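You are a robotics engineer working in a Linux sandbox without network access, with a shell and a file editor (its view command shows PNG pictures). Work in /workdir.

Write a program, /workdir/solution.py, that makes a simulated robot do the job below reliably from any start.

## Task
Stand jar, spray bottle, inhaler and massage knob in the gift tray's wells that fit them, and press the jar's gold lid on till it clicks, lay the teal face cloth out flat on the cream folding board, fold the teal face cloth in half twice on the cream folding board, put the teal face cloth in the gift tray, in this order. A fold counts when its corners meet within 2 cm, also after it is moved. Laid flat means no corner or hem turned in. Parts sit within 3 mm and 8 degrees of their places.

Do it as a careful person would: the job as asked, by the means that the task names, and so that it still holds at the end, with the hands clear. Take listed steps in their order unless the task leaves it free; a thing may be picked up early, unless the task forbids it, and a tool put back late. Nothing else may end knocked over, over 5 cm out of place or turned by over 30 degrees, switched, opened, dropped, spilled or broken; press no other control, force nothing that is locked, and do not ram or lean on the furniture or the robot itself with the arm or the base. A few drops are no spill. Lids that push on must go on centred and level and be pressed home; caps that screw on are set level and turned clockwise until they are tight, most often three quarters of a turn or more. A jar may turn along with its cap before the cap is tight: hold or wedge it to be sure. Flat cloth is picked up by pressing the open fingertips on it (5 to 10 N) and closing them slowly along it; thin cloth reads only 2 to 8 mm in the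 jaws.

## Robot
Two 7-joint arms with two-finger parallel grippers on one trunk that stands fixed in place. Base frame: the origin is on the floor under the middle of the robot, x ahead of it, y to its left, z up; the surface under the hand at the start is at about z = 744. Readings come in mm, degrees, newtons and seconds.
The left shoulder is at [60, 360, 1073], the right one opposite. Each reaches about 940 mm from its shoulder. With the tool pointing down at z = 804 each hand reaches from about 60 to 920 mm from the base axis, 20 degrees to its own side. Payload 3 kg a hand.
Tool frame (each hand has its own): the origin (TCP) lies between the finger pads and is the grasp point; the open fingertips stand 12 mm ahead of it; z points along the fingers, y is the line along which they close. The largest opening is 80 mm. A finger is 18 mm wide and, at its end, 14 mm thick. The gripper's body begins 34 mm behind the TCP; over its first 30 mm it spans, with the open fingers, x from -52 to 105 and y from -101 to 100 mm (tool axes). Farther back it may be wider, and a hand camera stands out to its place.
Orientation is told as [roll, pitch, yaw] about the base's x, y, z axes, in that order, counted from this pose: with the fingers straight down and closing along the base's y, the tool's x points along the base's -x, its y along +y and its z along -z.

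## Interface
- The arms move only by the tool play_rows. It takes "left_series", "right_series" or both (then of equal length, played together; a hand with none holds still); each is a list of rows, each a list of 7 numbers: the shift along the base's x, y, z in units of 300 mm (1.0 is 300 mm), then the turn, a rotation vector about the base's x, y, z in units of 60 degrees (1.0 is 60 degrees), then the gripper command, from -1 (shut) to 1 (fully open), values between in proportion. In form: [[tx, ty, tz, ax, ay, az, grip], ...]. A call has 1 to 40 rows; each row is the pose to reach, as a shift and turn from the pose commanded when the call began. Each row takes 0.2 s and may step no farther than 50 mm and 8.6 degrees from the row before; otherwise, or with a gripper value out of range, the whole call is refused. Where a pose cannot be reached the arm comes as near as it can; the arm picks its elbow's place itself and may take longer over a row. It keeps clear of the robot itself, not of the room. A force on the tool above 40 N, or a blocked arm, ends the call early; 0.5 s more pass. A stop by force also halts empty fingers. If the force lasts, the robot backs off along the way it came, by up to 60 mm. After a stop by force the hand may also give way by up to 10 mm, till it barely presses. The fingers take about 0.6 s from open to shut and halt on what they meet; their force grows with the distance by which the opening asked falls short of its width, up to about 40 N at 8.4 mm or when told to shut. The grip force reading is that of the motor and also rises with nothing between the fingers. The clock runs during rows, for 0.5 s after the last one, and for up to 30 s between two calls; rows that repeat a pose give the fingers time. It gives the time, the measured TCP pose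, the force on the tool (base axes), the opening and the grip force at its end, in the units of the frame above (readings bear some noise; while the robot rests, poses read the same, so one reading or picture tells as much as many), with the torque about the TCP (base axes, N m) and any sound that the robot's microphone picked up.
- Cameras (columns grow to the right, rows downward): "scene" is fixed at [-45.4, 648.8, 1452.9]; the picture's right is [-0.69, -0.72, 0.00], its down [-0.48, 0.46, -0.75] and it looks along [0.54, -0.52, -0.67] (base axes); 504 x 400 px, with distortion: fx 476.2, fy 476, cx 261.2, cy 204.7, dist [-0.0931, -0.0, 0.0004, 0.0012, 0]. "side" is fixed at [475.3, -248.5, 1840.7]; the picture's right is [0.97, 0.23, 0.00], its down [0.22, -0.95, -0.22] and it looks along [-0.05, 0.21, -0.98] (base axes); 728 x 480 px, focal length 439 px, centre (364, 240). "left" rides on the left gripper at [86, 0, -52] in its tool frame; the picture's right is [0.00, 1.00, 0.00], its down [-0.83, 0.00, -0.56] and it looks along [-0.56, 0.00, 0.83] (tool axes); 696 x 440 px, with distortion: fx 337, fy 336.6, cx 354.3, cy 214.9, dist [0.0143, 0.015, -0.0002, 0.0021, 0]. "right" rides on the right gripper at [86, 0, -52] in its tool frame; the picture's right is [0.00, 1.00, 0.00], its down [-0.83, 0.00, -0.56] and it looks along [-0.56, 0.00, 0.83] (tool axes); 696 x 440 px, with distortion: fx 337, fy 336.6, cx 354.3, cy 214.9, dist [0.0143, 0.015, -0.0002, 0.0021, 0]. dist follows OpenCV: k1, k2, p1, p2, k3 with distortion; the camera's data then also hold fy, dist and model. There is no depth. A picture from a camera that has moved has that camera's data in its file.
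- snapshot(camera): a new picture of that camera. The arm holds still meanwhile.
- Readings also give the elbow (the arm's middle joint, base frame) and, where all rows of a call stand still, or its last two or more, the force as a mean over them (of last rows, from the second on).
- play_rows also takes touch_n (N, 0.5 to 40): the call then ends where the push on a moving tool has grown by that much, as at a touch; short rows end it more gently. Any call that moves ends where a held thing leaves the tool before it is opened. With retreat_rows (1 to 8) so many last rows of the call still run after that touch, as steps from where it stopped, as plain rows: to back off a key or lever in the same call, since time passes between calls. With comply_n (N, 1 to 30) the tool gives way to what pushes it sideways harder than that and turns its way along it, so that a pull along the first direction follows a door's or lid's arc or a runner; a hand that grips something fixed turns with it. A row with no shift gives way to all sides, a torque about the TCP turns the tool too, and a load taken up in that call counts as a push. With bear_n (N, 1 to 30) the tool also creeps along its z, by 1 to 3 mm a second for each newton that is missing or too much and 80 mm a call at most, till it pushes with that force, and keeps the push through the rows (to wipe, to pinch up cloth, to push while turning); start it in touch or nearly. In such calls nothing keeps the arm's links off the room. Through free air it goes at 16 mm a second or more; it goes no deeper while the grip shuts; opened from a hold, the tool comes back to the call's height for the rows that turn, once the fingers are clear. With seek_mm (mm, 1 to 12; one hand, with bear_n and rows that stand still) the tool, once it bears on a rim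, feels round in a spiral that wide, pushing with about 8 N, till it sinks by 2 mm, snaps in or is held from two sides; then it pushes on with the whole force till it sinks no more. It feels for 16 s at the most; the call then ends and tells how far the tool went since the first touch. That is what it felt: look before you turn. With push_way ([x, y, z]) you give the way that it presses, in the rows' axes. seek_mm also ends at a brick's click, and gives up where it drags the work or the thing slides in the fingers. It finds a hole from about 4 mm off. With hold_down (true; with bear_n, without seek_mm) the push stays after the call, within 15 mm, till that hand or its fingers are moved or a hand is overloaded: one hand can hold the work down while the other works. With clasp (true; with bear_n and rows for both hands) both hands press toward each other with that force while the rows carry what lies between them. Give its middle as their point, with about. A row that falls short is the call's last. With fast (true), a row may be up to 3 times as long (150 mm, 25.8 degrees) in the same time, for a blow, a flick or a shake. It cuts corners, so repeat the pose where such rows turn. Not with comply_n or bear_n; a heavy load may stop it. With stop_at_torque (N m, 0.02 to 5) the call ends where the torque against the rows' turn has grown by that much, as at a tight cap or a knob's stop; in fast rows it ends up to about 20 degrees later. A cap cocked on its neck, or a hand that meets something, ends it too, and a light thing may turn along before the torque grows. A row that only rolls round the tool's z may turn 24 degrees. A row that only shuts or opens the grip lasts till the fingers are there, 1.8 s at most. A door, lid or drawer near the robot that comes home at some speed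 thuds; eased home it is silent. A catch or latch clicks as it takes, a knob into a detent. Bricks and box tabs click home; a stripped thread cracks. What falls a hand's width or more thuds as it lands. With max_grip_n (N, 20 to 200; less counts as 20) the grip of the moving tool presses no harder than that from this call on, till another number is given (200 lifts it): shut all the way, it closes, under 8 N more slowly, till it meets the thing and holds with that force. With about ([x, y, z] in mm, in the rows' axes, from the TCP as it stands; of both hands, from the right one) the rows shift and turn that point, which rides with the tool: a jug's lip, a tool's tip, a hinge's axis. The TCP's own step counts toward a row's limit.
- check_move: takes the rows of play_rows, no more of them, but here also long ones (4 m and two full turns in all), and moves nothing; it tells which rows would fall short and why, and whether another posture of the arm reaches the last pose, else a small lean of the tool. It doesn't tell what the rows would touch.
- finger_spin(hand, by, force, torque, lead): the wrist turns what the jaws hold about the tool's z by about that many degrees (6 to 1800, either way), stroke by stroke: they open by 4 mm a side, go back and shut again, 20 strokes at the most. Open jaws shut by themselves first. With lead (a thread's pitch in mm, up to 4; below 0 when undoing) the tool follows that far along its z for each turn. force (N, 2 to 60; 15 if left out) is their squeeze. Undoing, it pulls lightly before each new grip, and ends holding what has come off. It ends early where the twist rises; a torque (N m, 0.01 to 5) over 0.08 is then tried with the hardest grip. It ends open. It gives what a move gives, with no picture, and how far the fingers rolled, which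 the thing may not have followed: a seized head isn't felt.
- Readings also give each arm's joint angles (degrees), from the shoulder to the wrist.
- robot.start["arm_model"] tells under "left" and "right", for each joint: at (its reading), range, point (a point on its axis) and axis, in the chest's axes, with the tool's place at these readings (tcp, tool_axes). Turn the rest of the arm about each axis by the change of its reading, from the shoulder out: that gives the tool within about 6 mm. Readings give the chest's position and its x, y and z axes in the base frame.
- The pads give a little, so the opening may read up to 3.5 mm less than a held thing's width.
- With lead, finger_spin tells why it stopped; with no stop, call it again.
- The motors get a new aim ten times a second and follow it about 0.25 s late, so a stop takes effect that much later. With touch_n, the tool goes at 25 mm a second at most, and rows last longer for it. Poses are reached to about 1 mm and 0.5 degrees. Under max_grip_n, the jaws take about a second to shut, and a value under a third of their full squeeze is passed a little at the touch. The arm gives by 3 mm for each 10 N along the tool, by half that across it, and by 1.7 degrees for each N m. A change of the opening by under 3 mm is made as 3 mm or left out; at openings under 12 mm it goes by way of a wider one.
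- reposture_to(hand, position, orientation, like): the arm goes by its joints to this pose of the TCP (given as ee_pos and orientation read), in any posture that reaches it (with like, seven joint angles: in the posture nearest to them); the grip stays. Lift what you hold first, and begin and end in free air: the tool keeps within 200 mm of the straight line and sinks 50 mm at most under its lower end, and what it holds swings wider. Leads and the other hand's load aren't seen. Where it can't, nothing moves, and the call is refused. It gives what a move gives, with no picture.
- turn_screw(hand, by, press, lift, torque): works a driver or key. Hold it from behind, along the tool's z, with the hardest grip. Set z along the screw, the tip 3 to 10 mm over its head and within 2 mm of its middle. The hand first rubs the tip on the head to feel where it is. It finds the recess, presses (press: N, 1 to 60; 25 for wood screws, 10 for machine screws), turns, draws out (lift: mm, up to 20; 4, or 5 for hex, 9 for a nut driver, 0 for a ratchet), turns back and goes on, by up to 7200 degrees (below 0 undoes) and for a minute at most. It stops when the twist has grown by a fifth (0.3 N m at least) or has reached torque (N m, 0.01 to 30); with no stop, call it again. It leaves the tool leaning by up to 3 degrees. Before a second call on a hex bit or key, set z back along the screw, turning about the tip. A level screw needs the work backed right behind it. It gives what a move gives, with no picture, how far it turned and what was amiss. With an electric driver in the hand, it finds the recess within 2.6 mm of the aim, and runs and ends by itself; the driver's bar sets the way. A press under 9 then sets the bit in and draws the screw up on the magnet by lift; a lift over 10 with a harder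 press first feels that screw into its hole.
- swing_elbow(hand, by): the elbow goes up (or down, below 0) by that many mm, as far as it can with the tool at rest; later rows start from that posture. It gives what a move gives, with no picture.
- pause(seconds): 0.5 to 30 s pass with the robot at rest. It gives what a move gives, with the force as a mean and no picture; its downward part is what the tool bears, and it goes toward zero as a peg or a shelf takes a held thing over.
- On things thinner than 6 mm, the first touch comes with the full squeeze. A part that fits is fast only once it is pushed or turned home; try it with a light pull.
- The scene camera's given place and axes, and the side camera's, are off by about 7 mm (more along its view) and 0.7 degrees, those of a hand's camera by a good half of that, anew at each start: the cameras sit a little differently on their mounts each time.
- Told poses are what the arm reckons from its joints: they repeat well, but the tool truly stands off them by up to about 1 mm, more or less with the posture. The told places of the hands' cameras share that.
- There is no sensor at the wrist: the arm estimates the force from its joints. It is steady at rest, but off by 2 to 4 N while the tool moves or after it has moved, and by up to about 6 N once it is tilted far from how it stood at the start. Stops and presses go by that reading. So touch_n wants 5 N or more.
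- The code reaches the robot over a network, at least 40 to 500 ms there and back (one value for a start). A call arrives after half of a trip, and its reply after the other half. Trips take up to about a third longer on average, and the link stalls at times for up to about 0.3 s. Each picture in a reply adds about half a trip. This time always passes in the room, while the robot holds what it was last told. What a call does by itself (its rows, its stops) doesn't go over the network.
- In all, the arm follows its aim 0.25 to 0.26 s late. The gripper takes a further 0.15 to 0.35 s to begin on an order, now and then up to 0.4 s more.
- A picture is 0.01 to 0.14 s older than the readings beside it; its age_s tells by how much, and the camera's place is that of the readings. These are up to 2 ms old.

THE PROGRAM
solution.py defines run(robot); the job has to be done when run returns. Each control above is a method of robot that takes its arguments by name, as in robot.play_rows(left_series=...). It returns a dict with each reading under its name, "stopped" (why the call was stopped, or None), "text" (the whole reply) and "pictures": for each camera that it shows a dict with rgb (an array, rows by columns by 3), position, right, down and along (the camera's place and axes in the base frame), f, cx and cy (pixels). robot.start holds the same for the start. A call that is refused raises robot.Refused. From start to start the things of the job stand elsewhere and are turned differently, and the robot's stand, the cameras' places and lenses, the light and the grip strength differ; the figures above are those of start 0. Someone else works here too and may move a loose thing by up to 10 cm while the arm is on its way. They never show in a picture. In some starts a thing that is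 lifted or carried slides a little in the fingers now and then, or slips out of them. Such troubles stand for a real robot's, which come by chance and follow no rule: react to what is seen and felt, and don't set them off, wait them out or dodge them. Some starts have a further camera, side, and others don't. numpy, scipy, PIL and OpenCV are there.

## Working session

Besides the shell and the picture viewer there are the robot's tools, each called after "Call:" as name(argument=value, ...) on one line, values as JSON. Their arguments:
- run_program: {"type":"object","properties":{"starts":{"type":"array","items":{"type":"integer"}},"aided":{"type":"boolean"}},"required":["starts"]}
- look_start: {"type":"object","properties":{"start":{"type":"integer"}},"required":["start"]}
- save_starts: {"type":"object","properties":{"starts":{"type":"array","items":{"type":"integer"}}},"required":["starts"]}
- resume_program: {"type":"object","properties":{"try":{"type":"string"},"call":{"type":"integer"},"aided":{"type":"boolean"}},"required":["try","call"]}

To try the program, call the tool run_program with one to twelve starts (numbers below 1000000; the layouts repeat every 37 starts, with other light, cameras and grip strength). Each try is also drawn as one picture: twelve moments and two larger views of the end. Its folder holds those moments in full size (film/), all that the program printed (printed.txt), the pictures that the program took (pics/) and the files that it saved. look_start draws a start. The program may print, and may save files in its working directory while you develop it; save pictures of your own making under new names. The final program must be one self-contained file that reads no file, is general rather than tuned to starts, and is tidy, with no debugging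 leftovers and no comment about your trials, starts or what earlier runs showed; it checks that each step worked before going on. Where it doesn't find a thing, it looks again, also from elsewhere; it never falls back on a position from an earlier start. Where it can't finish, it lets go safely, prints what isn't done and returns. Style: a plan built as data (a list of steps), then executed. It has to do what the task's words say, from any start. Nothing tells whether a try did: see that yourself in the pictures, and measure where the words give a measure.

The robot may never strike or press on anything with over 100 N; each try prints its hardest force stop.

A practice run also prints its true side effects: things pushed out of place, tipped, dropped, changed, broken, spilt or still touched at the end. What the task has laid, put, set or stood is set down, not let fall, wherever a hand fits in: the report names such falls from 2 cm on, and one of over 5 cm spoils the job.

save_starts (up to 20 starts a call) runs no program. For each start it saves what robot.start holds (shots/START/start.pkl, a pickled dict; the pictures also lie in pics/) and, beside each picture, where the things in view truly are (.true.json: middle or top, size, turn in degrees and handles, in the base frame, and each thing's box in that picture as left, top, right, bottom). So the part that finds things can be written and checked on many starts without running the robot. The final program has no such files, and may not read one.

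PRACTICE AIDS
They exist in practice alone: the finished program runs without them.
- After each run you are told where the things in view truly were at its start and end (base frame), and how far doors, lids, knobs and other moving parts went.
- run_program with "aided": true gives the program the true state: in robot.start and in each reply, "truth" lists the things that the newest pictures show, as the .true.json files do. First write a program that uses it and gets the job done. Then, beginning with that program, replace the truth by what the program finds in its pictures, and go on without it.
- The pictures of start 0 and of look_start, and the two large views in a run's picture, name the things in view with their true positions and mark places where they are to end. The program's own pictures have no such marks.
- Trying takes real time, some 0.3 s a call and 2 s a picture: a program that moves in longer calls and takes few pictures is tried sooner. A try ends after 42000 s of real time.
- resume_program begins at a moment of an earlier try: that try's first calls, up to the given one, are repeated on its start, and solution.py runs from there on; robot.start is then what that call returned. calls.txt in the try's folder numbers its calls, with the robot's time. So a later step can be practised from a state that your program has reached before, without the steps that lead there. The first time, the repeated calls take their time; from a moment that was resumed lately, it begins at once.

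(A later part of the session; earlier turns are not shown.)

```bash
cd /workdir && cat src/60_job.py; cat src/90_run.py
```

```text
# ---------------------------------------------------------------- looking round and getting about

PARK = {"left": Pose(np.array([330.0, 560.0, 1100.0]), tool()), "right": Pose(np.array([330.0, -480.0, 1100.0]), tool())}
SURVEYS = (((480, 400), (480, -100)), ((420, 250), (420, -200)), ((560, 520), (560, 60)))
SURVEY_Z = 1130.0
LID_SEAT = 30.0         # the shut lid's rim above the jar's foot


class Worker:
    """The robot at its workplace."""

    def __init__(self, robot):
        self.arms = Arms(robot)
        self.room = None
        self.placed = set()
        self.load = None
        self.setbacks = 0

    def park(self, hand):
        if dist(self.arms.pose(hand).p, PARK[hand].p) > 30:
            self.follow(hand, PARK[hand], 80.0)

    def follow(self, hand, goal, opening, load=None, without=(), step=42.0):
        """Go to the goal by a free path. Returns why the move was stopped, or None."""
        arms = self.arms
        for attempt in range(3):
            start = arms.pose(hand)
            path = self.room.path(hand, start, goal, max(opening, arms.width(hand)), load, without)
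            if opening > arms.opening[hand] and path[0].p[2] > start.p[2] + 5:      # the jaws open once they are clear
                arms.go(hand, path.pop(0), step=step)
            stop = arms.go(hand, *path or [goal], opening=opening, step=step)
            if attempt == 0 and (stop == FELL_SHORT or arms.twisted(hand)):
                self.untwist(hand, goal)
            elif stop != FELL_SHORT:
                break
        return stop

    def untwist(self, hand, goal):
        """Bring the arm back to its usual posture, high over the goal and away from the wall."""
        def aloft(point):
            point = np.array([min(point[0], self.room.wall - 200), point[1], max(point[2], 1000)])
            reach = point[:2] - SHOULDER[hand][:2]
            return at_height(SHOULDER[hand][:2] + min(np.linalg.norm(reach), 680) * unit(reach), point[2])

        arms = self.arms
        for side_step in ((0, 0, 0), (0, 0, 0), (60, 0, 0), (20, SIDE[hand] * 60, 0), (30, 0, -20)):
            here = shifted(arms.pose(hand), side_step)
            arms.go(hand, here, Pose(at_height(here.p, max(here.p[2], 900)), here.R), Pose(aloft(here.p), here.R))
            if arms.pose(hand).p[2] > 890:
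                return arms.reposture(hand, aloft(goal.p), float(angles_of(goal.R)[0]))
            arms.raise_elbow(hand)

    def travel(self, hand, goal, opening=80.0, **options):
        self.park(OTHER[hand])
        return self.follow(hand, goal, opening, **options)

    def view_of(self, target, height, hands=HANDS, yaw=0.0, aslant=0.0):
        """A picture of the target by the first of these hands that gets there."""
        for hand in hands:
            pose = self.room.viewpoint(hand, target, height, yaw, aslant)
            if pose is not None:
                self.travel(hand, pose)
                return self.arms.look(hand)
        raise Trouble("no hand gets a view of the place")

    def nearest_hands(self, xy):
        return sorted(HANDS, key=lambda hand: dist(xy[:2], SHOULDER[hand][:2]))

    def survey(self):
        """Find the board, calibrate the hands' cameras on it, and find the tray and the things."""
        arms, views, middle = self.arms, {hand: [] for hand in HANDS}, None
        for places in SURVEYS:
            arms.move({hand: [Pose(at_height(xy, SURVEY_Z), tool(0, 12))] for hand, xy in zip(HANDS, places)}, opening=80.0)
            for hand in HANDS:
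                views[hand].append(arms.look(hand))
            middle = find_board(views["left"] + views["right"])
            if middle is not None:
                break
        else:
            raise Trouble("the folding board was not found")
        self.room = Room(middle)
        for hand, side in (("right", 1), ("left", -1)):
            for count, (height, yaw) in enumerate(((330, 0), (270, 55), (300, 25), (250, -30), (360, 10))):
                views[hand].append(self.view_of(at_height(middle, BOARD_Z), height, [hand], side * yaw))
                if count and (camera := Camera(views[hand], middle)).fits:
                    break
            else:
                raise Trouble(f"the {hand} hand's camera could not be calibrated")
            arms.cameras[hand] = camera
        self.room = Room(np.mean([camera.board for camera in arms.cameras.values()], 0))
        views = [arms.cameras[hand].adopt(view) for hand in ("right", "left") for view in views[hand]]
        if not any(map(self.note_tray, views)):
            self.search(self.note_tray, (0, -330), "gift tray")
        for view in views:
            self.note_things(view)
        view = self.view_of(at_height(self.room.board + (-70, 340), TABLE_Z), 400)
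        self.note_things(view)
        self.note_cloth(view)
        for thing in THINGS:
            if thing not in self.room.stances:
                self.search_thing(thing)
        return True

    def search(self, note, near, name):
        """Look over the table, beginning at that place, till `note` reports success with a picture."""
        spots = sorted(itertools.product((-90, 90), (-330, -110, 110, 350)), key=lambda spot: dist(spot, near))
        for yaw, spot in itertools.product((0, 40), [near, *spots]):
            target = at_height(self.room.board + spot, TABLE_Z)
            found = note(self.view_of(target, 300, self.nearest_hands(target), yaw))
            if found:
                return found
        raise Trouble(f"the {name} was not found")

    def search_thing(self, thing):
        """Find a thing that is not where it was, however it has come to lie."""
        last = self.room.stances.pop(thing, None)
        near = (0, 330) if last is None else np.clip(last.p[:2] - self.room.board, (-140, -400), (140, 430))
        self.search(lambda view: self.examine(view, thing), near, thing.name)

    def examine(self, view, thing):
        """Follow up what looks like the thing in a picture with a second one. Returns whether it is the thing."""
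        room, tried = self.room, []
        with self.hiding(view, thing):
            guesses = guess_stances(view, thing, room.floor_at)
            for middle in map(thing.middle, guesses):
                if len(tried) == 2 or any(dist(middle, other) < 30 for other in tried):
                    continue
                tried.append(middle)
                for yaw, aslant in sorted(((0, 0), (0, 28), (55, 28), (-55, 28)), key=lambda way: abs(
                        dist(unit(view.place - middle), unit([*-math.tan(math.radians(way[1])) * direction(way[0]), 1])) - 0.55))[:2]:
                    second = self.view_of(middle, 230, self.nearest_hands(middle), yaw, aslant)
                    with self.hiding(second, thing):
                        score, stance = max((triangulate([view, second], thing, guess) for guess in guesses), key=first)
                    log('examine', score, thing.middle(stance), tilt(stance), heading(stance.R[:, 2])) #DBG
                    if score:
                        floor = room.floor_at(stance.p) or TABLE_Z
                        level = stands(stance) and abs(stance.p[2] - floor) < 6
                        room.stances[thing] = upright(at_height(thing.middle(stance), floor)) if level else stance
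                        return True
        return False

    def hiding(self, view, thing):
        """Meanwhile the picture does not count where other things cover it from nearer by."""
        place = self.room.stances.get(thing)
        limit = math.inf if place is None else dist(place.p[:2], view.place[:2]) - 5
        return view.without({other: stance for other, stance in self.room.stances.items()
                             if dist(stance.p[:2], view.place[:2]) < limit and other is not thing and (thing, other) != (LID, JAR)})

    def note_things(self, view):
        for thing in THINGS:
            if thing not in self.placed and not (self.load and self.load.thing is thing):
                self.note_thing(view, thing)

    def note_thing(self, view, thing):
        """Update a loose thing's place from a picture. Returns whether that shows it."""
        room, stance = self.room, None
        last = room.stances.get(thing)
        if last is not None:
            with self.hiding(view, thing):
                stance = confirm(view, thing, last, SLIDING if stands(last) else SWIVELLING)[1]
        if stance is None and (last is None or stands(last)):
            stance = find_standing(view, thing, lambda xy: None if room.tray.covers(xy, 15) else room.floor_at(xy))
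        if stance is not None:
            room.stances[thing] = stance
        return stance is not None

    def note_cloth(self, view):
        """The cloth in a picture, or None; the hands will keep clear of it."""
        cloth = sight_cloth(view, self.room.low - 90, self.room.high + 30)
        if cloth:
            self.room.cloth = cloth.blocks()
        return cloth

    def note_tray(self, view, well=None):
        """Update the tray's place from a picture, most exactly at the given empty well. Returns whether that worked."""
        room = self.room
        tray = room.tray and self.fit_tray(view, room.tray, well)
        if tray is None:
            rough = sight_tray(view, room.low, room.high)
            tray = rough and self.fit_tray(view, rough, well)
        if tray is not None:
            room.tray = tray
            room.stances.update({thing: upright(self.place_of(thing)) for thing in self.placed})
        return tray is not None

    def fit_tray(self, view, tray, well):
        """The tray near this place, by its empty wells or else by the things in it; or None."""
        taken = {thing: upright(tray.well(thing.name)) for thing in self.placed if thing.name in WELLS}
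        empty = sorted(set(WELLS) - {thing.name for thing in taken}, key=lambda name: (name != well, -WELLS[name][2]))
        if empty:
            with view.without(taken):
                found = fit_wells(view, tray, empty)
            if found or well:
                return found
        if LID in self.placed:
            taken[LID] = shifted(taken.pop(JAR), LID_SEAT * UP)
        pairs = []
        for thing, stance in taken.items():
            fitted = fit_outline([view], thing, stance, reaches=(9.0, 5.0, 3.0, 2.0), lowest=INSERT_Z + 2)
            if edge_match(view, thing, fitted, INSERT_Z + 2) > 0.7:
                pairs.append((tray.local(stance.p), fitted.p[:2]))
        if len(pairs) < min(max(len(taken), 2), 3):
            return None
        wells, places = np.swapaxes(pairs, 0, 1)
        fit = least_squares(lambda v: (Tray(v[:2], v[2]).point(wells) - places).ravel(), [*tray.middle, tray.yaw])
        log('tray by things', fit.x, fit.fun) #DBG
        return Tray(fit.x[:2], fit.x[2]) if np.abs(fit.fun).max() < 3 else None

    def place_of(self, thing):
        """Where the thing's foot is to end."""
        return self.room.tray.well(JAR.name) + LID_SEAT * UP if thing is LID else self.room.tray.well(thing.name)


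# ---------------------------------------------------------------- the plan

# An action returns whether it worked. If it did not, the work goes on from `back` steps earlier.
Step = namedtuple("Step", "words action arguments back", defaults=((), 0))

PLAN = [Step("find the board, the tray and the things", Folder.survey),
        *(Step(f"stand the {thing.name} in its well", Folder.pack, (thing,)) for thing in (JAR, BOTTLE, INHALER, KNOB)),
        Step("set the gold lid on the jar", Folder.pack, (LID,)),
        Step("press the lid till it clicks", Folder.press_lid, back=1),
        Step("check the things in the tray", Folder.check_things, back=5),
        Step("lay the face cloth out flat on the board", Folder.lay_flat),
        Step("fold the face cloth in half", Folder.fold_once, back=1),
        Step("fold it in half again", Folder.fold_again, back=2),
        Step("put it in the gift tray", Folder.stow, back=3),
        Step("even out its edges against the tray's wall", Folder.even_out, back=4),
        Step("check the things in the tray once more", Folder.check_things, back=11)]
MOST_SETBACKS = 14
PATIENCE = 3000.0       # seconds after which a step that fails is not tried again


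def run(robot):
    worker, number = Folder(robot), 0
    while number < len(PLAN):
        step = PLAN[number]
        try:
            worked = step.action(worker, *step.arguments)
        except Exception as trouble:
            print(f"Could not {step.words}: {trouble}")
            worked = False
            worker.empty_hands()
        number += 1 if worked else -step.back
        worker.setbacks += not worked
        if not worked and (worker.setbacks > MOST_SETBACKS or worker.arms.reading["clock"] > PATIENCE):
            print("Not done:", "; ".join(step.words for step in PLAN[number:]))
            break
    if worker.room:
        for hand in HANDS:
            worker.park(hand)
```

```bash
cd /workdir && cat src/65_rigid.py
```

```text
# ---------------------------------------------------------------- packing the round things

TRIES = 16

# What a hand carries. In the tool frame, `held` is its stance, and `rest` the foot and axes that are to be set upright.
Load = namedtuple("Load", "hand thing held rest pattern opening")


class Packer(Worker):
    """Brings the round things to their places, by way of the board where one hand cannot do it alone."""

    def pack(self, thing):
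        for _ in range(TRIES):
            if thing not in self.room.stances:
                self.search_thing(thing)
            if any(self.at_place(thing) and self.accept(thing) for _ in range(2)):
                return True
            moved, spot, grasp = self.next_transfer(thing)
            if grasp is None:
                self.nudge(thing)
            elif self.take(moved, grasp):
                if spot is None and self.arms.width(grasp.hand) < moved.grip_width + 1.5:
                    self.put_lid_on() if thing is LID else self.put_in_well()
                if self.load:
                    self.set_down(spot)
        raise Trouble(f"the {thing.name} did not get to its place")

    def at_place(self, thing):
        stance = self.room.stances[thing]
        return stands(stance) and dist(stance.p, self.place_of(thing)) < 5

    def next_transfer(self, thing):
        """What to move next for this thing's sake: (which thing, spot on the board or None for its place, grasp or None)."""
        room = self.room
        here, goal, without = room.stances[thing], self.place_of(thing), (JAR,) if thing is LID else ()
        options = [(cost, None, take) for cost, take, _ in room.transfers(thing, here, goal, without)[:1]
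                   if room.stands_level(thing, here)]
        staged = any(dist(thing.middle(here)[:2], spot[:2]) < 20 for spot in room.free_spots(thing))
        if not (options and (staged or options[0][0] < 70)):
            for spot in room.free_spots(thing):
                there = room.transfers(thing, here, spot) if dist(here.p, spot) > 20 or not stands(here) else []
                onward = there and room.transfers(thing, upright(spot), goal, without)
                if onward:
                    options.append((there[0][0] + onward[0][0] + 40, spot, there[0][1]))
                    if there[0][2].cost + onward[0][1].cost < 60:
                        break
        if not stands(here) and not (staged and options):
            for spot in room.free_spots(thing)[:3]:
                options += [(cost + 250, spot, take) for cost, take, _ in room.transfers(thing, here, spot, laying=True)[:1]]
        if min(options, key=first, default=[math.inf])[0] > 450:
            for spot, laying in itertools.product(room.free_spots(thing)[:2], (False,) if stands(here) else (False, True)):
                options += [(cost + 250 + 100 * laying, spot, take) for cost, take, _ in room.transfers(thing, here, spot, (), laying, True)[:1]]
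        _, spot, take = min(options, key=first, default=(0, None, None))
        if take and take.cost < 100:
            return thing, spot, take
        neighbours = [t for t in room.stances if t is not thing and t not in self.placed and dist(room.stances[t].p, here.p) < 170]
        for other in sorted(neighbours, key=lambda t: dist(room.stances[t].p, here.p)):
            eased = min((g.cost for hand in HANDS for g in room.grasps(hand, thing, here, [other] if take else neighbours)), default=math.inf)
            if eased < (take.cost - 50 if take else math.inf):
                for aside in reversed(room.free_spots(other)):
                    for _, taking, putting in room.transfers(other, room.stances[other], aside)[:1]:
                        if dist(aside, here.p) > 170 and putting.cost < 60:
                            return other, aside, taking
        return thing, spot, take

    def nudge(self, thing):
        """Push a thing that no hand can take toward the open board, with shut fingers."""
        push = self.room.pushing(thing)
        if push is None:
            raise Trouble(f"no hand finds room to move the {thing.name}")
        _, hand, start, end = push
        self.room.failures.append(Grasp(0, hand, start, 0, 0))
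        if not (self.travel(hand, shifted(start, 70 * UP), 0.0) or self.arms.go(hand, start, touch_n=9)):
            self.arms.go(hand, end, touch_n=9)
        self.arms.go(hand, shifted(self.arms.pose(hand), 80 * UP))
        self.search_thing(thing)

    def take(self, thing, grasp):
        """Grip the thing. Returns whether it is in the hand."""
        arms, room, (_, hand, pose, width, opening) = self.arms, self.room, grasp
        expected = room.stances[thing]
        rise = thing.hull(expected)[:, 2].max() - pose.p[2] + FINGERTIP + 8
        above = shifted(pose, (rise + 25) * UP)
        stop = self.travel(hand, above, opening)
        view = arms.look(hand)
        self.note_things(view)
        seen = self.note_thing(view, thing)
        if not seen:
            self.search_thing(thing)
        stance = room.stances[thing]
        if dist(stance.p, expected.p) > 8 or stance.R[:, 2] @ expected.R[:, 2] < 0.99:
            return False
        if not seen:
            stop = self.travel(hand, above, opening)
        height = (pose.p - expected.p) @ expected.R[:, 2]
        pose = shifted(pose, stance.p - expected.p + height * (stance.R - expected.R)[:, 2])
        if not (stop or arms.go(hand, shifted(pose, rise * UP)) or arms.go(hand, pose, touch_n=9)):
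            arms.grip(hand, 0.0)
            if -5 < arms.width(hand) - width < 8:
                view, across_jaws, axis = arms.look(hand), pose.R[:, 1], stance.R[:, 2]
                skew = wrap(math.degrees(math.asin(np.clip(axis @ across_jaws, -1, 1))), 90)
                R = turn(np.cross(across_jaws, axis), skew) @ stance.R
                stance = fit_outline([view], thing, Pose(thing.middle(stance) - thing.height / 2 * R[:, 2], R), reaches=(4.0, 2.0))
                held = relative(view.hand, stance)
                self.load = Load(hand, thing, held, held, Pattern(view, thing, stance), opening)
                del room.stances[thing]
                return True
            arms.grip(hand, opening)
        room.failures.append(grasp)
        arms.go(hand, shifted(arms.pose(hand), (rise + 25) * UP))
        return False

    def load_stance(self):
        return absolute(self.arms.pose(self.load.hand), self.load.held)

    def carry(self, base, height, without=()):
        """Bring the load to that height over `base` and look at it. Returns the picture, or None."""
        hand, thing, held, rest, _, opening = self.load
        put = self.room.putting(hand, rest, base, opening, without)
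        if put.cost == math.inf:
            return None
        stop = self.travel(hand, holding_pose(rest, put.yaw, base + height * UP), 0.0, load=thing.hull(held), step=32.0)
        view = self.look_at_load()
        return None if stop else view

    def look_at_load(self, swings=(0,)):
        """A picture, by which a load that has slid is measured anew; None if it is lost."""
        hand, thing, held, rest, pattern, _ = self.load
        if self.arms.dropped(hand):
            self.let_go()
            self.search_thing(thing)
            return None
        view = self.arms.look(hand)
        now = relative(view.hand, pattern.follow(view, self.load_stance(), swings))
        log('inhand', thing.name, now.p - held.p, round(lean_for(now) - lean_for(held), 1)) #DBG
        self.load = self.load._replace(held=now, rest=absolute(now, relative(held, rest)))
        thing.shadow(view, self.load_stance(), view.hidden)
        return view

    def let_go(self, stance=None):
        """Open the jaws a little and rise clear of the load, which is to be left at that stance."""
        arms, (hand, thing, *_, opening) = self.arms, self.load
        stance = self.room.stances[thing] = stance or self.load_stance()
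        self.load = None
        arms.grip(hand, opening - 4)
        here = arms.pose(hand)
        arms.go(hand, Pose(at_height(here.p, max(thing.hull(stance)[:, 2].max(), here.p[2] - 20) + FINGERTIP + 30), here.R))

    def lower(self, base, beyond):
        """Bring the load's foot to just over `base`, and on down till it touches."""
        arms, hand, rest = self.arms, self.load.hand, self.load.rest
        yaw = angles_of(arms.pose(hand).R)[0]
        heights = [h for h in (20, 5) if h < absolute(arms.pose(hand), rest).p[2] - base[2] or h == 5]
        if arms.go(hand, *(holding_pose(rest, yaw, base + h * UP) for h in heights)) is None:
            arms.go(hand, holding_pose(rest, yaw, base - beyond * UP), touch_n=6)

    def feel_in(self, mouth, depth):
        """Lower the load over or into a mouth, trying places round it while it meets the rim. Returns whether it went."""
        arms, (hand, thing, held, *_) = self.arms, self.load
        yaw = angles_of(arms.pose(hand).R)[0]
        offsets = [np.zeros(3), *(at_height(2.5 * direction(yaw + angle), 0) for angle in (0, 180, 60, 240, 120, 300))]
        while offsets and abs(lean_for(self.load.held) - lean_for(held)) < 13:
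            self.lower(mouth + offsets.pop(0), depth + 4)
            felt = self.load_stance()
            log('depth', felt.p - mouth + depth * UP) #DBG
            if arms.dropped(hand):
                return True
            if felt.p[2] > mouth[2] - 3.5:
                self.look_at_load(swings=range(-16, 17, 2))
            seen = self.load_stance()
            if seen.p[2] < mouth[2] - 3.5 and stands(seen):
                return True
            arms.go(hand, shifted(arms.pose(hand), max(mouth[2] + 6 - seen.p[2], 3) * UP))
            toward_rim = (felt.R - seen.R)[:, 2].round(2)       # the foot swings to the side on which it was held up
            offsets.sort(key=lambda offset: offset @ toward_rim * (-1 if thing is LID else 1))
        arms.go(hand, shifted(arms.pose(hand), 30 * UP))
        return False

    def set_down(self, spot=None):
        """Stand the load on the board: on that spot, else on the first that will do; failing that, lay it there."""
        thing = self.load.thing
        for laying, base in itertools.product((False, True), ([] if spot is None else [spot]) + self.room.free_spots(thing)):
            if laying:
                self.load = self.load._replace(rest=on_its_side(thing, self.load.held))
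            if self.carry(base, 25):
                self.lower(base, 10)
                self.let_go(upright(base))
                if laying:
                    self.search_thing(thing)
            if self.load is None:
                return
        raise Trouble(f"the {thing.name} could not be set down")

    def find_tray_again(self):
        """Look from higher up for a tray that is no longer where it was."""
        hand, thing, held = self.load[:3]
        self.follow(hand, self.room.viewpoint(hand, at_height(self.room.tray.middle, RIM_Z), 330) or PARK[hand], 0.0,
                    load=thing.hull(held), step=32.0)
        view = self.look_at_load()
        return view is not None and self.note_tray(view)

    def over_place(self, height, aim, without=()):
        """Carry the load over its place, which `aim` measures in a picture. Returns that place, or None."""
        thing = self.load.thing
        for _ in range(3):
            expected = self.place_of(thing)
            view = self.carry(expected, height, without)
            if view is None:
                return None
            place = aim(view)
            if place is not None and dist(place, expected) < 8:
                return place
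            if place is None and not self.find_tray_again():
                return None
        return None

    def put_in_well(self):
        thing = self.load.thing
        well = self.over_place(70, lambda view: self.place_of(thing) if self.note_tray(view, thing.name) else None)
        if well is not None and self.feel_in(at_height(well, INSERT_Z), INSERT_Z - well[2]):
            self.let_go(upright(well))

    def seat_on_jar(self, view):
        jar = fit_outline([view], JAR, self.room.stances[JAR], lowest=INSERT_Z + 2)
        return jar.p + LID_SEAT * UP if edge_match(view, JAR, jar, INSERT_Z + 2) > 0.7 else None

    def put_lid_on(self):
        arms, hand = self.arms, self.load.hand
        seat = self.over_place(60, self.seat_on_jar, (JAR,))
        arms.sounds.clear()
        if seat is not None and self.feel_in(seat + (JAR.height - LID_SEAT) * UP, JAR.height - LID_SEAT + 2):
            if not arms.dropped(hand):
                arms.press(hand, 12, 6)
            self.let_go(upright(self.place_of(LID)))

    def press_lid(self):
        """Bear on the lid's middle with shut fingers till it clicks."""
        arms, room = self.arms, self.room
        for _ in range(3):
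            lid = room.stances[LID]
            ways = [(grasp.cost + dist(arms.pose(hand).p, lid.p) / 30, hand, grasp.pose.R)
                    for hand in HANDS for grasp in room.grasps(hand, LID, lid)]
            if "snap" in arms.sounds or not ways:
                break
            _, hand, R = min(ways, key=first)
            offset = LID.height * UP - R @ (9 * np.clip(-angles_of(R)[1] / 5, -1, 1), 0, FINGERTIP)
            self.travel(hand, Pose(lid.p + offset + 45 * UP, R), 60.0)
            view = arms.look(hand)
            with self.hiding(view, LID):
                seen = confirm(view, LID, lid)[1]
            log('lid seen', seen and seen.p - lid.p) #DBG
            if seen is None or dist(seen.p, lid.p) > 6:
                if not self.accept(LID):
                    return False
                seen = lid = room.stances[LID]
                self.travel(hand, Pose(lid.p + offset + 45 * UP, R), 60.0)
            on_top = Pose(at_height((seen.p + lid.p) / 2, lid.p[2]) + offset, R)
            arms.go(hand, shifted(on_top, 25 * UP), shifted(on_top, 7 * UP), opening=0.0)
            arms.go(hand, shifted(on_top, -3 * UP), touch_n=8)
            arms.press(hand, 30, 8)
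            if "snap" not in arms.sounds:
                arms.go(hand, shifted(arms.pose(hand), -9 * UP), step=1.5, ease=False)
            arms.go(hand, shifted(on_top, 50 * UP))
        if "snap" not in arms.sounds:
            print("No click was heard from the lid.")
        return True

    def sits_home(self, view, thing):
        place = self.place_of(thing)
        with self.hiding(view, thing):
            stance = fit_outline([view], thing, upright(place), lowest=INSERT_Z + 2)
            edges = edge_match(view, thing, stance, INSERT_Z + 2)
            tinted = tint_match(view, thing, stance) if place[2] + thing.tinted[1] > RIM_Z else 1.0
            with view.without({thing: stance}):
                around, seen = view.sample(at_height(stance.p[:2] + (thing.radius + 5) * ring(36), INSERT_Z)[None])
        wedged = thing is JAR and (around[seen][:, 0] < -0.3).sum() > 2     # its green side lies over the well's rim
        log('home', thing.name, stance.p - place, round(edges, 2), round(tinted, 2), wedged) #DBG
        return edges > 0.7 and tinted > 0.4 and dist(stance.p, place) < 4.5 and not wedged

    def accept(self, thing):
        """Check in two pictures, aslant and from above, that the thing is at its place; if not, find out where it is."""
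        place = self.place_of(thing)
        hands = sorted(HANDS, key=lambda hand: dist(self.arms.pose(hand).p, place))
        self.placed.add(thing)
        self.room.stances[thing] = upright(place)
        votes = [self.sits_home(self.arms.look(hands[0]), thing)]
        for yaw, aslant in ((0, 0), (-SIDE[hands[0]] * 60, 25), (0, 25)):
            view = self.view_of(self.place_of(thing), 240, hands, yaw, aslant)
            votes.append(self.sits_home(view, thing) or self.note_tray(view) and self.sits_home(view, thing))
            if sum(votes) == 2:
                return True
        self.placed.discard(thing)
        self.search_thing(thing)
        return False

    def see_tray(self):
        """Look down on the tray's wells and bring its place up to date. Returns the picture."""
        for _ in range(2):
            wells = at_height(self.room.tray.point((0, INSERT_FROM)), RIM_Z)
            view = self.view_of(wells, 260, self.nearest_hands(wells))
            if self.note_tray(view) and self.room.tray.covers(wells):
                break
            with contextlib.suppress(Trouble):
                self.search(self.note_tray, wells[:2] - self.room.board, "gift tray")
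        return view

    def check_things(self):
        view = self.see_tray()
        return all(self.sits_home(view, thing) or self.accept(thing) for thing in THINGS[1:])

    def empty_hands(self):
        """Set down what is still held."""
        with contextlib.suppress(Trouble):
            if self.load:
                self.set_down()
        if self.load:
            pose = self.arms.pose(self.load.hand)
            self.arms.go(self.load.hand, Pose(at_height(pose.p, TABLE_Z + FINGERTIP), pose.R), touch_n=6)
            self.let_go()
```

```bash
cd /workdir && cat tools/ed.py; cat scratch/t98.py; cat tools/off.py; cat dev/debug.py dev/resume.py
```

```text
def sub(f,a,b):
    f='/workdir/'+f; s=open(f).read(); assert s.count(a)>=1,(f,a[:60]); open(f,'w').write(s.replace(a,b,1))
def cut(f,start,end,new):
    f='/workdir/'+f; s=open(f).read(); i=s.index(start); j=s.index(end,i) if end else len(s); open(f,'w').write(s[:i]+new+s[j:])
import sys; sys.path.insert(0,'/workdir/tools')
from off import *
src=open('/workdir/src/20_view.py').read(); cls=src[src.index('class Camera'):src.index('# ---------------------------------------------------------------- the tray')]
def make(rep):
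    g=dict(sol.__dict__); s=cls
    for a,b in rep: assert a in s; s=s.replace(a,b)
    exec(s,g); return g['Camera']
A="parts.append((view.project(view.tool_point(PAD_SPOT * [[1, -1, 1], [1, 1, 1]])) - pads).ravel() / 1.5)"
V={'now':make([]),'x8':make([(A,"parts+=8*[(view.project(view.tool_point(PAD_SPOT * [[1, -1, 1], [1, 1, 1]])) - pads).ravel() / 1.5]")])}
R={k:[] for k in V}; N=[]
for d in sorted(glob.glob('/workdir/runs/04[134]_*')):
    LK=looks(d); ns=sorted(LK)[:8]; recs={n:pickle.load(open(LK[n][0],'rb')) for n in ns}
    B=next(np.array(t['top'][:2]) for r in recs.values() for t in r['truth'] or [] if t['name']=='cream folding board'); B=np.array([round((B[0]-22)/50)*50+22,round((B[1]-25)/50)*50+25.])
    for h in HANDS:
        raw=[View(pic(LK[n][1]),Pose(*r['pose']),r['opening']) for n,r in recs.items() if r['hand']==h and h not in r['cams']]
        p=find_pads(raw); N.append(d[14:17]+'.'+d.split('start')[1]+h[0])
        for k,C in V.items():
            c=C(raw,B+(3,-3)); v=raw[1]; v.correct(c.offset,c.mount)
            e=v.project(v.tool_point(PAD_SPOT*[[1,-1,1],[1,1,1]]))-p
            R[k].append([*e.mean(0),e[1,0]-e[0,0],*(c.board-B),c.fits,*c.mount])
for k in V:
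    r=np.array(R[k]); print(k,'pad px (u,v,spacing) board err fits mount: mean',r.mean(0),'sd',r.std(0))
a,b=np.array(R['now']),np.array(R['x8'])
for i in np.argsort(-np.abs(a[:,:2]).max(1))[:6]: print(N[i],a[i].round(1),b[i].round(1))
import sys,json,glob,os,time,re,pickle
sys.path.insert(0,'/workdir/tools')
from mont import mont
import numpy as np, cv2
np.set_printoptions(precision=2,suppress=True,linewidth=200)
import types,builtins
builtins.log=lambda *a:None
sol=types.ModuleType('sol'); sys.modules['sol']=sol
for f in sorted(glob.glob('/workdir/src/*.py')):
    exec(compile(open(f).read(),f,'exec'),sol.__dict__)
globals().update({k:v for k,v in sol.__dict__.items() if not k.startswith('__')})
def pic(f):
    d=json.load(open(f[:-4]+'.json')); d['rgb']=cv2.cvtColor(cv2.imread(f),cv2.COLOR_BGR2RGB); return d
def run8(d):
    m=json.load(open(d+'/meta.json')); fs=[f for f in sorted(glob.glob(d+'/pics/*.png')) if not os.path.basename(f).startswith('000')]
    out=[]
    for f,(c,tag,p,R) in zip(fs,m['tags']):
        v=View(pic(f),Pose(np.array(p),np.array(R)),80); v.f=f
        out.append((c,tag,v))
    return out,m['T']
def bgr(i): return cv2.cvtColor(i,cv2.COLOR_RGB2BGR)
def cal8(d):
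    vs,T=run8(d)
    b=find_board([v for c,tag,v in vs if tag=='survey'])
    Bs={}
    for h in HANDS:
        cam=Camera([v for c,tag,v in vs if c==h and tag in('survey','cal')],b); assert cam.fits
        Bs[h]=cam.board
        for c,tag,v in vs:
            if c==h: cam.adopt(v)
    return vs,T,Bs
NAMES=dict(zip(['green balm jar','sealed spray bottle','white inhaler stick','wooden massage knob','gold lid'],THINGS))
def truth(n):
    T={}
    for f in glob.glob(f'/workdir/shots/{n}/**/*.true.json',recursive=True):
        d=json.load(open(f)); d=d if isinstance(d,list) else d.get('things',d)
        for t in d: T[t['name']]=t
    return T
def room_of(n):
    T=truth(n); B=np.array(T['cream folding board']['top'][:2]); r=Room(B); t=T['brown gift tray']; r.tray=Tray(np.array(t['centre'][:2]),t['yaw'])
    for k,th in NAMES.items(): r.stances[th]=upright([*T[k]['centre'][:2],740])
    return r
def looks(d):
    """{debug call number: (View, record)} of a run."""
    ps=sorted(glob.glob(d+'/v*.pkl'),key=lambda f:int(os.path.basename(f)[1:-4])); fs=sorted([f for f in glob.glob(d+'/pics/*.png') if not os.path.basename(f).startswith('000') and ('left' in f[-9:] or 'right' in f[-10:])],key=lambda f:int(os.path.basename(f).split('_')[0]))
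    import re
    ns=[int(n) for n in re.findall(r'^#(\d+) look',open(d+'/log.txt').read(),re.M)]
    if len(ns)>len(ps) and len(ns)<=len(fs): return {n:(f'{d}/v{n:03d}.pkl',f) for n,f in zip(ns,fs)}
    return {int(os.path.basename(p)[1:-4]):(p,f) for p,f in zip(ps,fs[len(fs)-len(ps):])}
def load(d,n):
    p,f=looks(d)[n]; r=pickle.load(open(p,'rb'))
    v=View(pic(f),Pose(*r['pose']),r['opening']); v.f=f
    cams=r['cams'] if r['hand'] in r['cams'] else pickle.load(open(list(looks(d).values())[-1][0],'rb'))['cams']
    c=Camera.__new__(Camera); c.__dict__.update(cams[r['hand']]); c.adopt(v)
    return v,r


# ================= development only
import time as _time, pickle as _pickle, traceback as _tb
np.set_printoptions(precision=1, suppress=True, linewidth=200)
def log(*a):
    with open('log.txt', 'a') as f: print(*a, file=f)
_calls = [0]
class _Robot:
    def __init__(s, r): s.r = r; s.start = r.start; s.Refused = r.Refused
    def __getattr__(s, name):
        def call(**kw):
            t0 = _time.time(); _calls[0] += 1
            try: r = getattr(s.r, name)(**kw)
            except s.Refused as e: log('REFUSED', name, e); _calls[0] -= 1; raise
            if r.get('clock', 0) > _last.get('limit', 1700): raise KeyboardInterrupt('time limit')
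            if name == 'snapshot':
                tr = r.get('truth') or []
                c = [t for t in tr if t['name'] == 'teal face cloth']
                _last['truth'] = tr
                log(f'#{_calls[0]} look', kw['camera'], *[(t['own_corners'], t['lies_open'], t['top_z']) for t in c if _last.get('cloth')])
            elif 'clock' in r and 'left_ee_pos' in r:
                hs = [h for h in HANDS if h + '_series' in kw or kw.get('hand') == h] or HANDS
                o = {k: v for k, v in kw.items() if not k.endswith('series')}
                log(f"#{_calls[0]} [{r['clock']:.1f} +{_time.time()-t0:.0f}s]", len(kw.get(hs[0] + '_series', [])), o or '', *[f"{h[0].upper()} {r[h+'_ee_pos']} {r[h+'_orientation']} w{r[h+'_width']} g{r[h+'_gripper_force']} F{r[h+'_ft_force']} J{np.round(r[h+'_joint angles']).astype(int).tolist()}" for h in hs], r['stopped'] or '', *[(k, v) for k, v in r.items() if 'sound' in k or 'heard' in k or 'out of reach' in k])
            else: log(f'#{_calls[0]}', name, r['text'][:300])
            return r
        return call
_last = {'cloth': True}
def _wrap(cls, name):
    f = getattr(cls, name)
    def show(a):
        if isinstance(a, Thing): return a.name
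        if isinstance(a, Pose): return f'P{a.p}'
        if isinstance(a, Grasp): return f'G({a.cost:.0f},{a.hand},{angles_of(a.pose.R)[:2].round()},w{a.width:.0f}/{a.opening:.0f})'
        if isinstance(a, Handling): return f'H({a.cost:.0f},' + ' '.join(f'{h[0]}{p.edge}{heading(p.inward):.0f}' for h, p in a.pinches.items()) + f' n{len(next(iter(a.paths.values()))) if a.paths else 0})'
        if isinstance(a, Cloth): return f'Cloth(area {a.area/CLOTH_SIDE**2:.2f} whole {a.whole} ' + ' '.join(f'{c.tip}{heading(c.hems[0]):.0f}/{heading(c.hems[1]):.0f}' for c in a.corners) + ')'
        if isinstance(a, (tuple, list)) and not hasattr(a, '_fields'): return '(' + ', '.join(show(x) for x in a) + ')'
        if isinstance(a, dict): return str(list(a))
        if isinstance(a, (View, Plan)) or callable(a): return type(a).__name__
        if isinstance(a, float): return f'{a:.2f}'
        return str(a)[:160]
    def g(self, *a, **k):
        log('>', name, *map(show, a))
        try: r = f(self, *a, **k)
        except Trouble: raise
        except Exception: log('EXC', _tb.format_exc()[-600:]); raise
        log('<', name, show(r)); return r
    setattr(cls, name, g)
_look = Arms.look
def _look2(self, hand):
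    v = _look(self, hand); w = _last.get('worker')
    _pickle.dump(dict(clock=self.reading['clock'], extra={k: getattr(w, k) for k in ('side',) if hasattr(w, k)}, hand=hand, pose=tuple(v.hand), opening=v.opening, cams={h: c.__dict__ for h, c in self.cameras.items()}, truth=_last.get('truth'),
                      board=w and w.room and w.room.board, tray=w and w.room and w.room.tray and tuple(w.room.tray)), open(f'v{_calls[0]:03d}.pkl', 'wb'))
    v.number = _calls[0]
    return v
Arms.look = _look2
_init = Worker.__init__
def _init2(self, robot): _init(self, robot); _last['worker'] = self
Worker.__init__ = _init2
for _c in [c for c in list(globals().values()) if isinstance(c, type) and issubclass(c, Worker)]:
    for _n in list(_c.__dict__):
        if callable(_c.__dict__[_n]) and _n not in ('__init__', 'park', 'follow', 'travel', 'nearest_hands', 'place_of', 'holding_pose', 'still_holds', 'view_of', 'note_things', 'note_thing', 'note_cloth', 'let_go', 'load_stance', 'handling', 'drape', 'flat_middle', 'turn_over', 'stowing', 'untwist_', 'sheet_plans', 'triangle_plans', 'trail_plans', 'second_folds', 'first_fold', 'foldings', 'stowings', 'towing', 'misgiving', 'hiding', 'at_place', 'see_box', 'see_tips', 'see_stowed', 'fit_tray', 'look_at_load', 'sits_home', 'lower', 'over_place') and not _n.startswith('_'): _wrap(_c, _n)
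_release = Folder.release
def _release2(self, hands, opening):
    if _last.get('shots', False):
        for h in hands: self.arms.look(h)
    _release(self, hands, opening)
Folder.release = _release2
PLAN = [s._replace(action=getattr(Folder, s.action.__name__)) for s in PLAN]
_run = run
def run(robot):
    try: _run(_Robot(robot))
    except BaseException: log(_tb.format_exc()); print(_tb.format_exc()[-300:])

# resume: the state comes from the earlier try whose log shows this clock and pose
import glob as _glob, os as _os, re as _re
_run_all = run
def run(robot):
    if robot.start['clock'] < 1: return _run_all(robot)
    s = robot.start; found = None
    for d in sorted(_glob.glob('/workdir/runs/*'), reverse=True):
        for f in _glob.glob(d + '/v*.pkl'):
            if _os.path.realpath(d) == _os.getcwd(): continue
            r = _pickle.load(open(f, 'rb'))
            if r['tray'] and dist(r['pose'][0], s[r['hand'] + '_ee_pos']) < 1.0 and abs(r.get('clock', s['clock']) - s['clock']) < 1 \
                    and ('clock' in r or any(abs(float(c) - s['clock']) < 1 for c in _re.findall(r'\[([\d.]+) \+', open(d + '/log.txt').read()))):
                found = r; break
        if found: break
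    log('resumed from', f, s['clock'], s['left_ee_pos'], s['left_width'])
    global PLAN
    def restore(self):
        for h, c in found['cams'].items():
            self.arms.cameras[h] = Camera.__new__(Camera); self.arms.cameras[h].__dict__.update(c)
        self.room = Room(found['board']); self.room.tray = Tray(*found['tray'])
        self.placed = set(THINGS); self.room.stances = {t: upright(self.place_of(t)) for t in THINGS}
        self.arms.opening = {h: s[h + '_width'] for h in HANDS}
        self.side = -1; self.__dict__.update(found.get('extra', {}))
        cloth = self.note_cloth(self.arms.look(found['hand']))
        self.cloth = cloth
        return True
    ratio = None
    steps = PLAN
    def choose(self):
        ratio = self.cloth.area / CLOTH_SIDE ** 2; b = self.cloth.box((1, 0)); fill = self.cloth.area / dist(b[0], b[1]) / dist(b[1], b[2])
        skip = 0 if fill < 0.85 or ratio > 0.7 else 2 if ratio > 0.4 else 3
        PLAN[2:] = steps[8 + skip:]
        return True
    PLAN = [Step('restore', restore, ()), Step('choose', choose, ()), steps[8]]
    _last['limit'] = s['clock'] + _last.get('more', 400)
    _run_all(robot)
```

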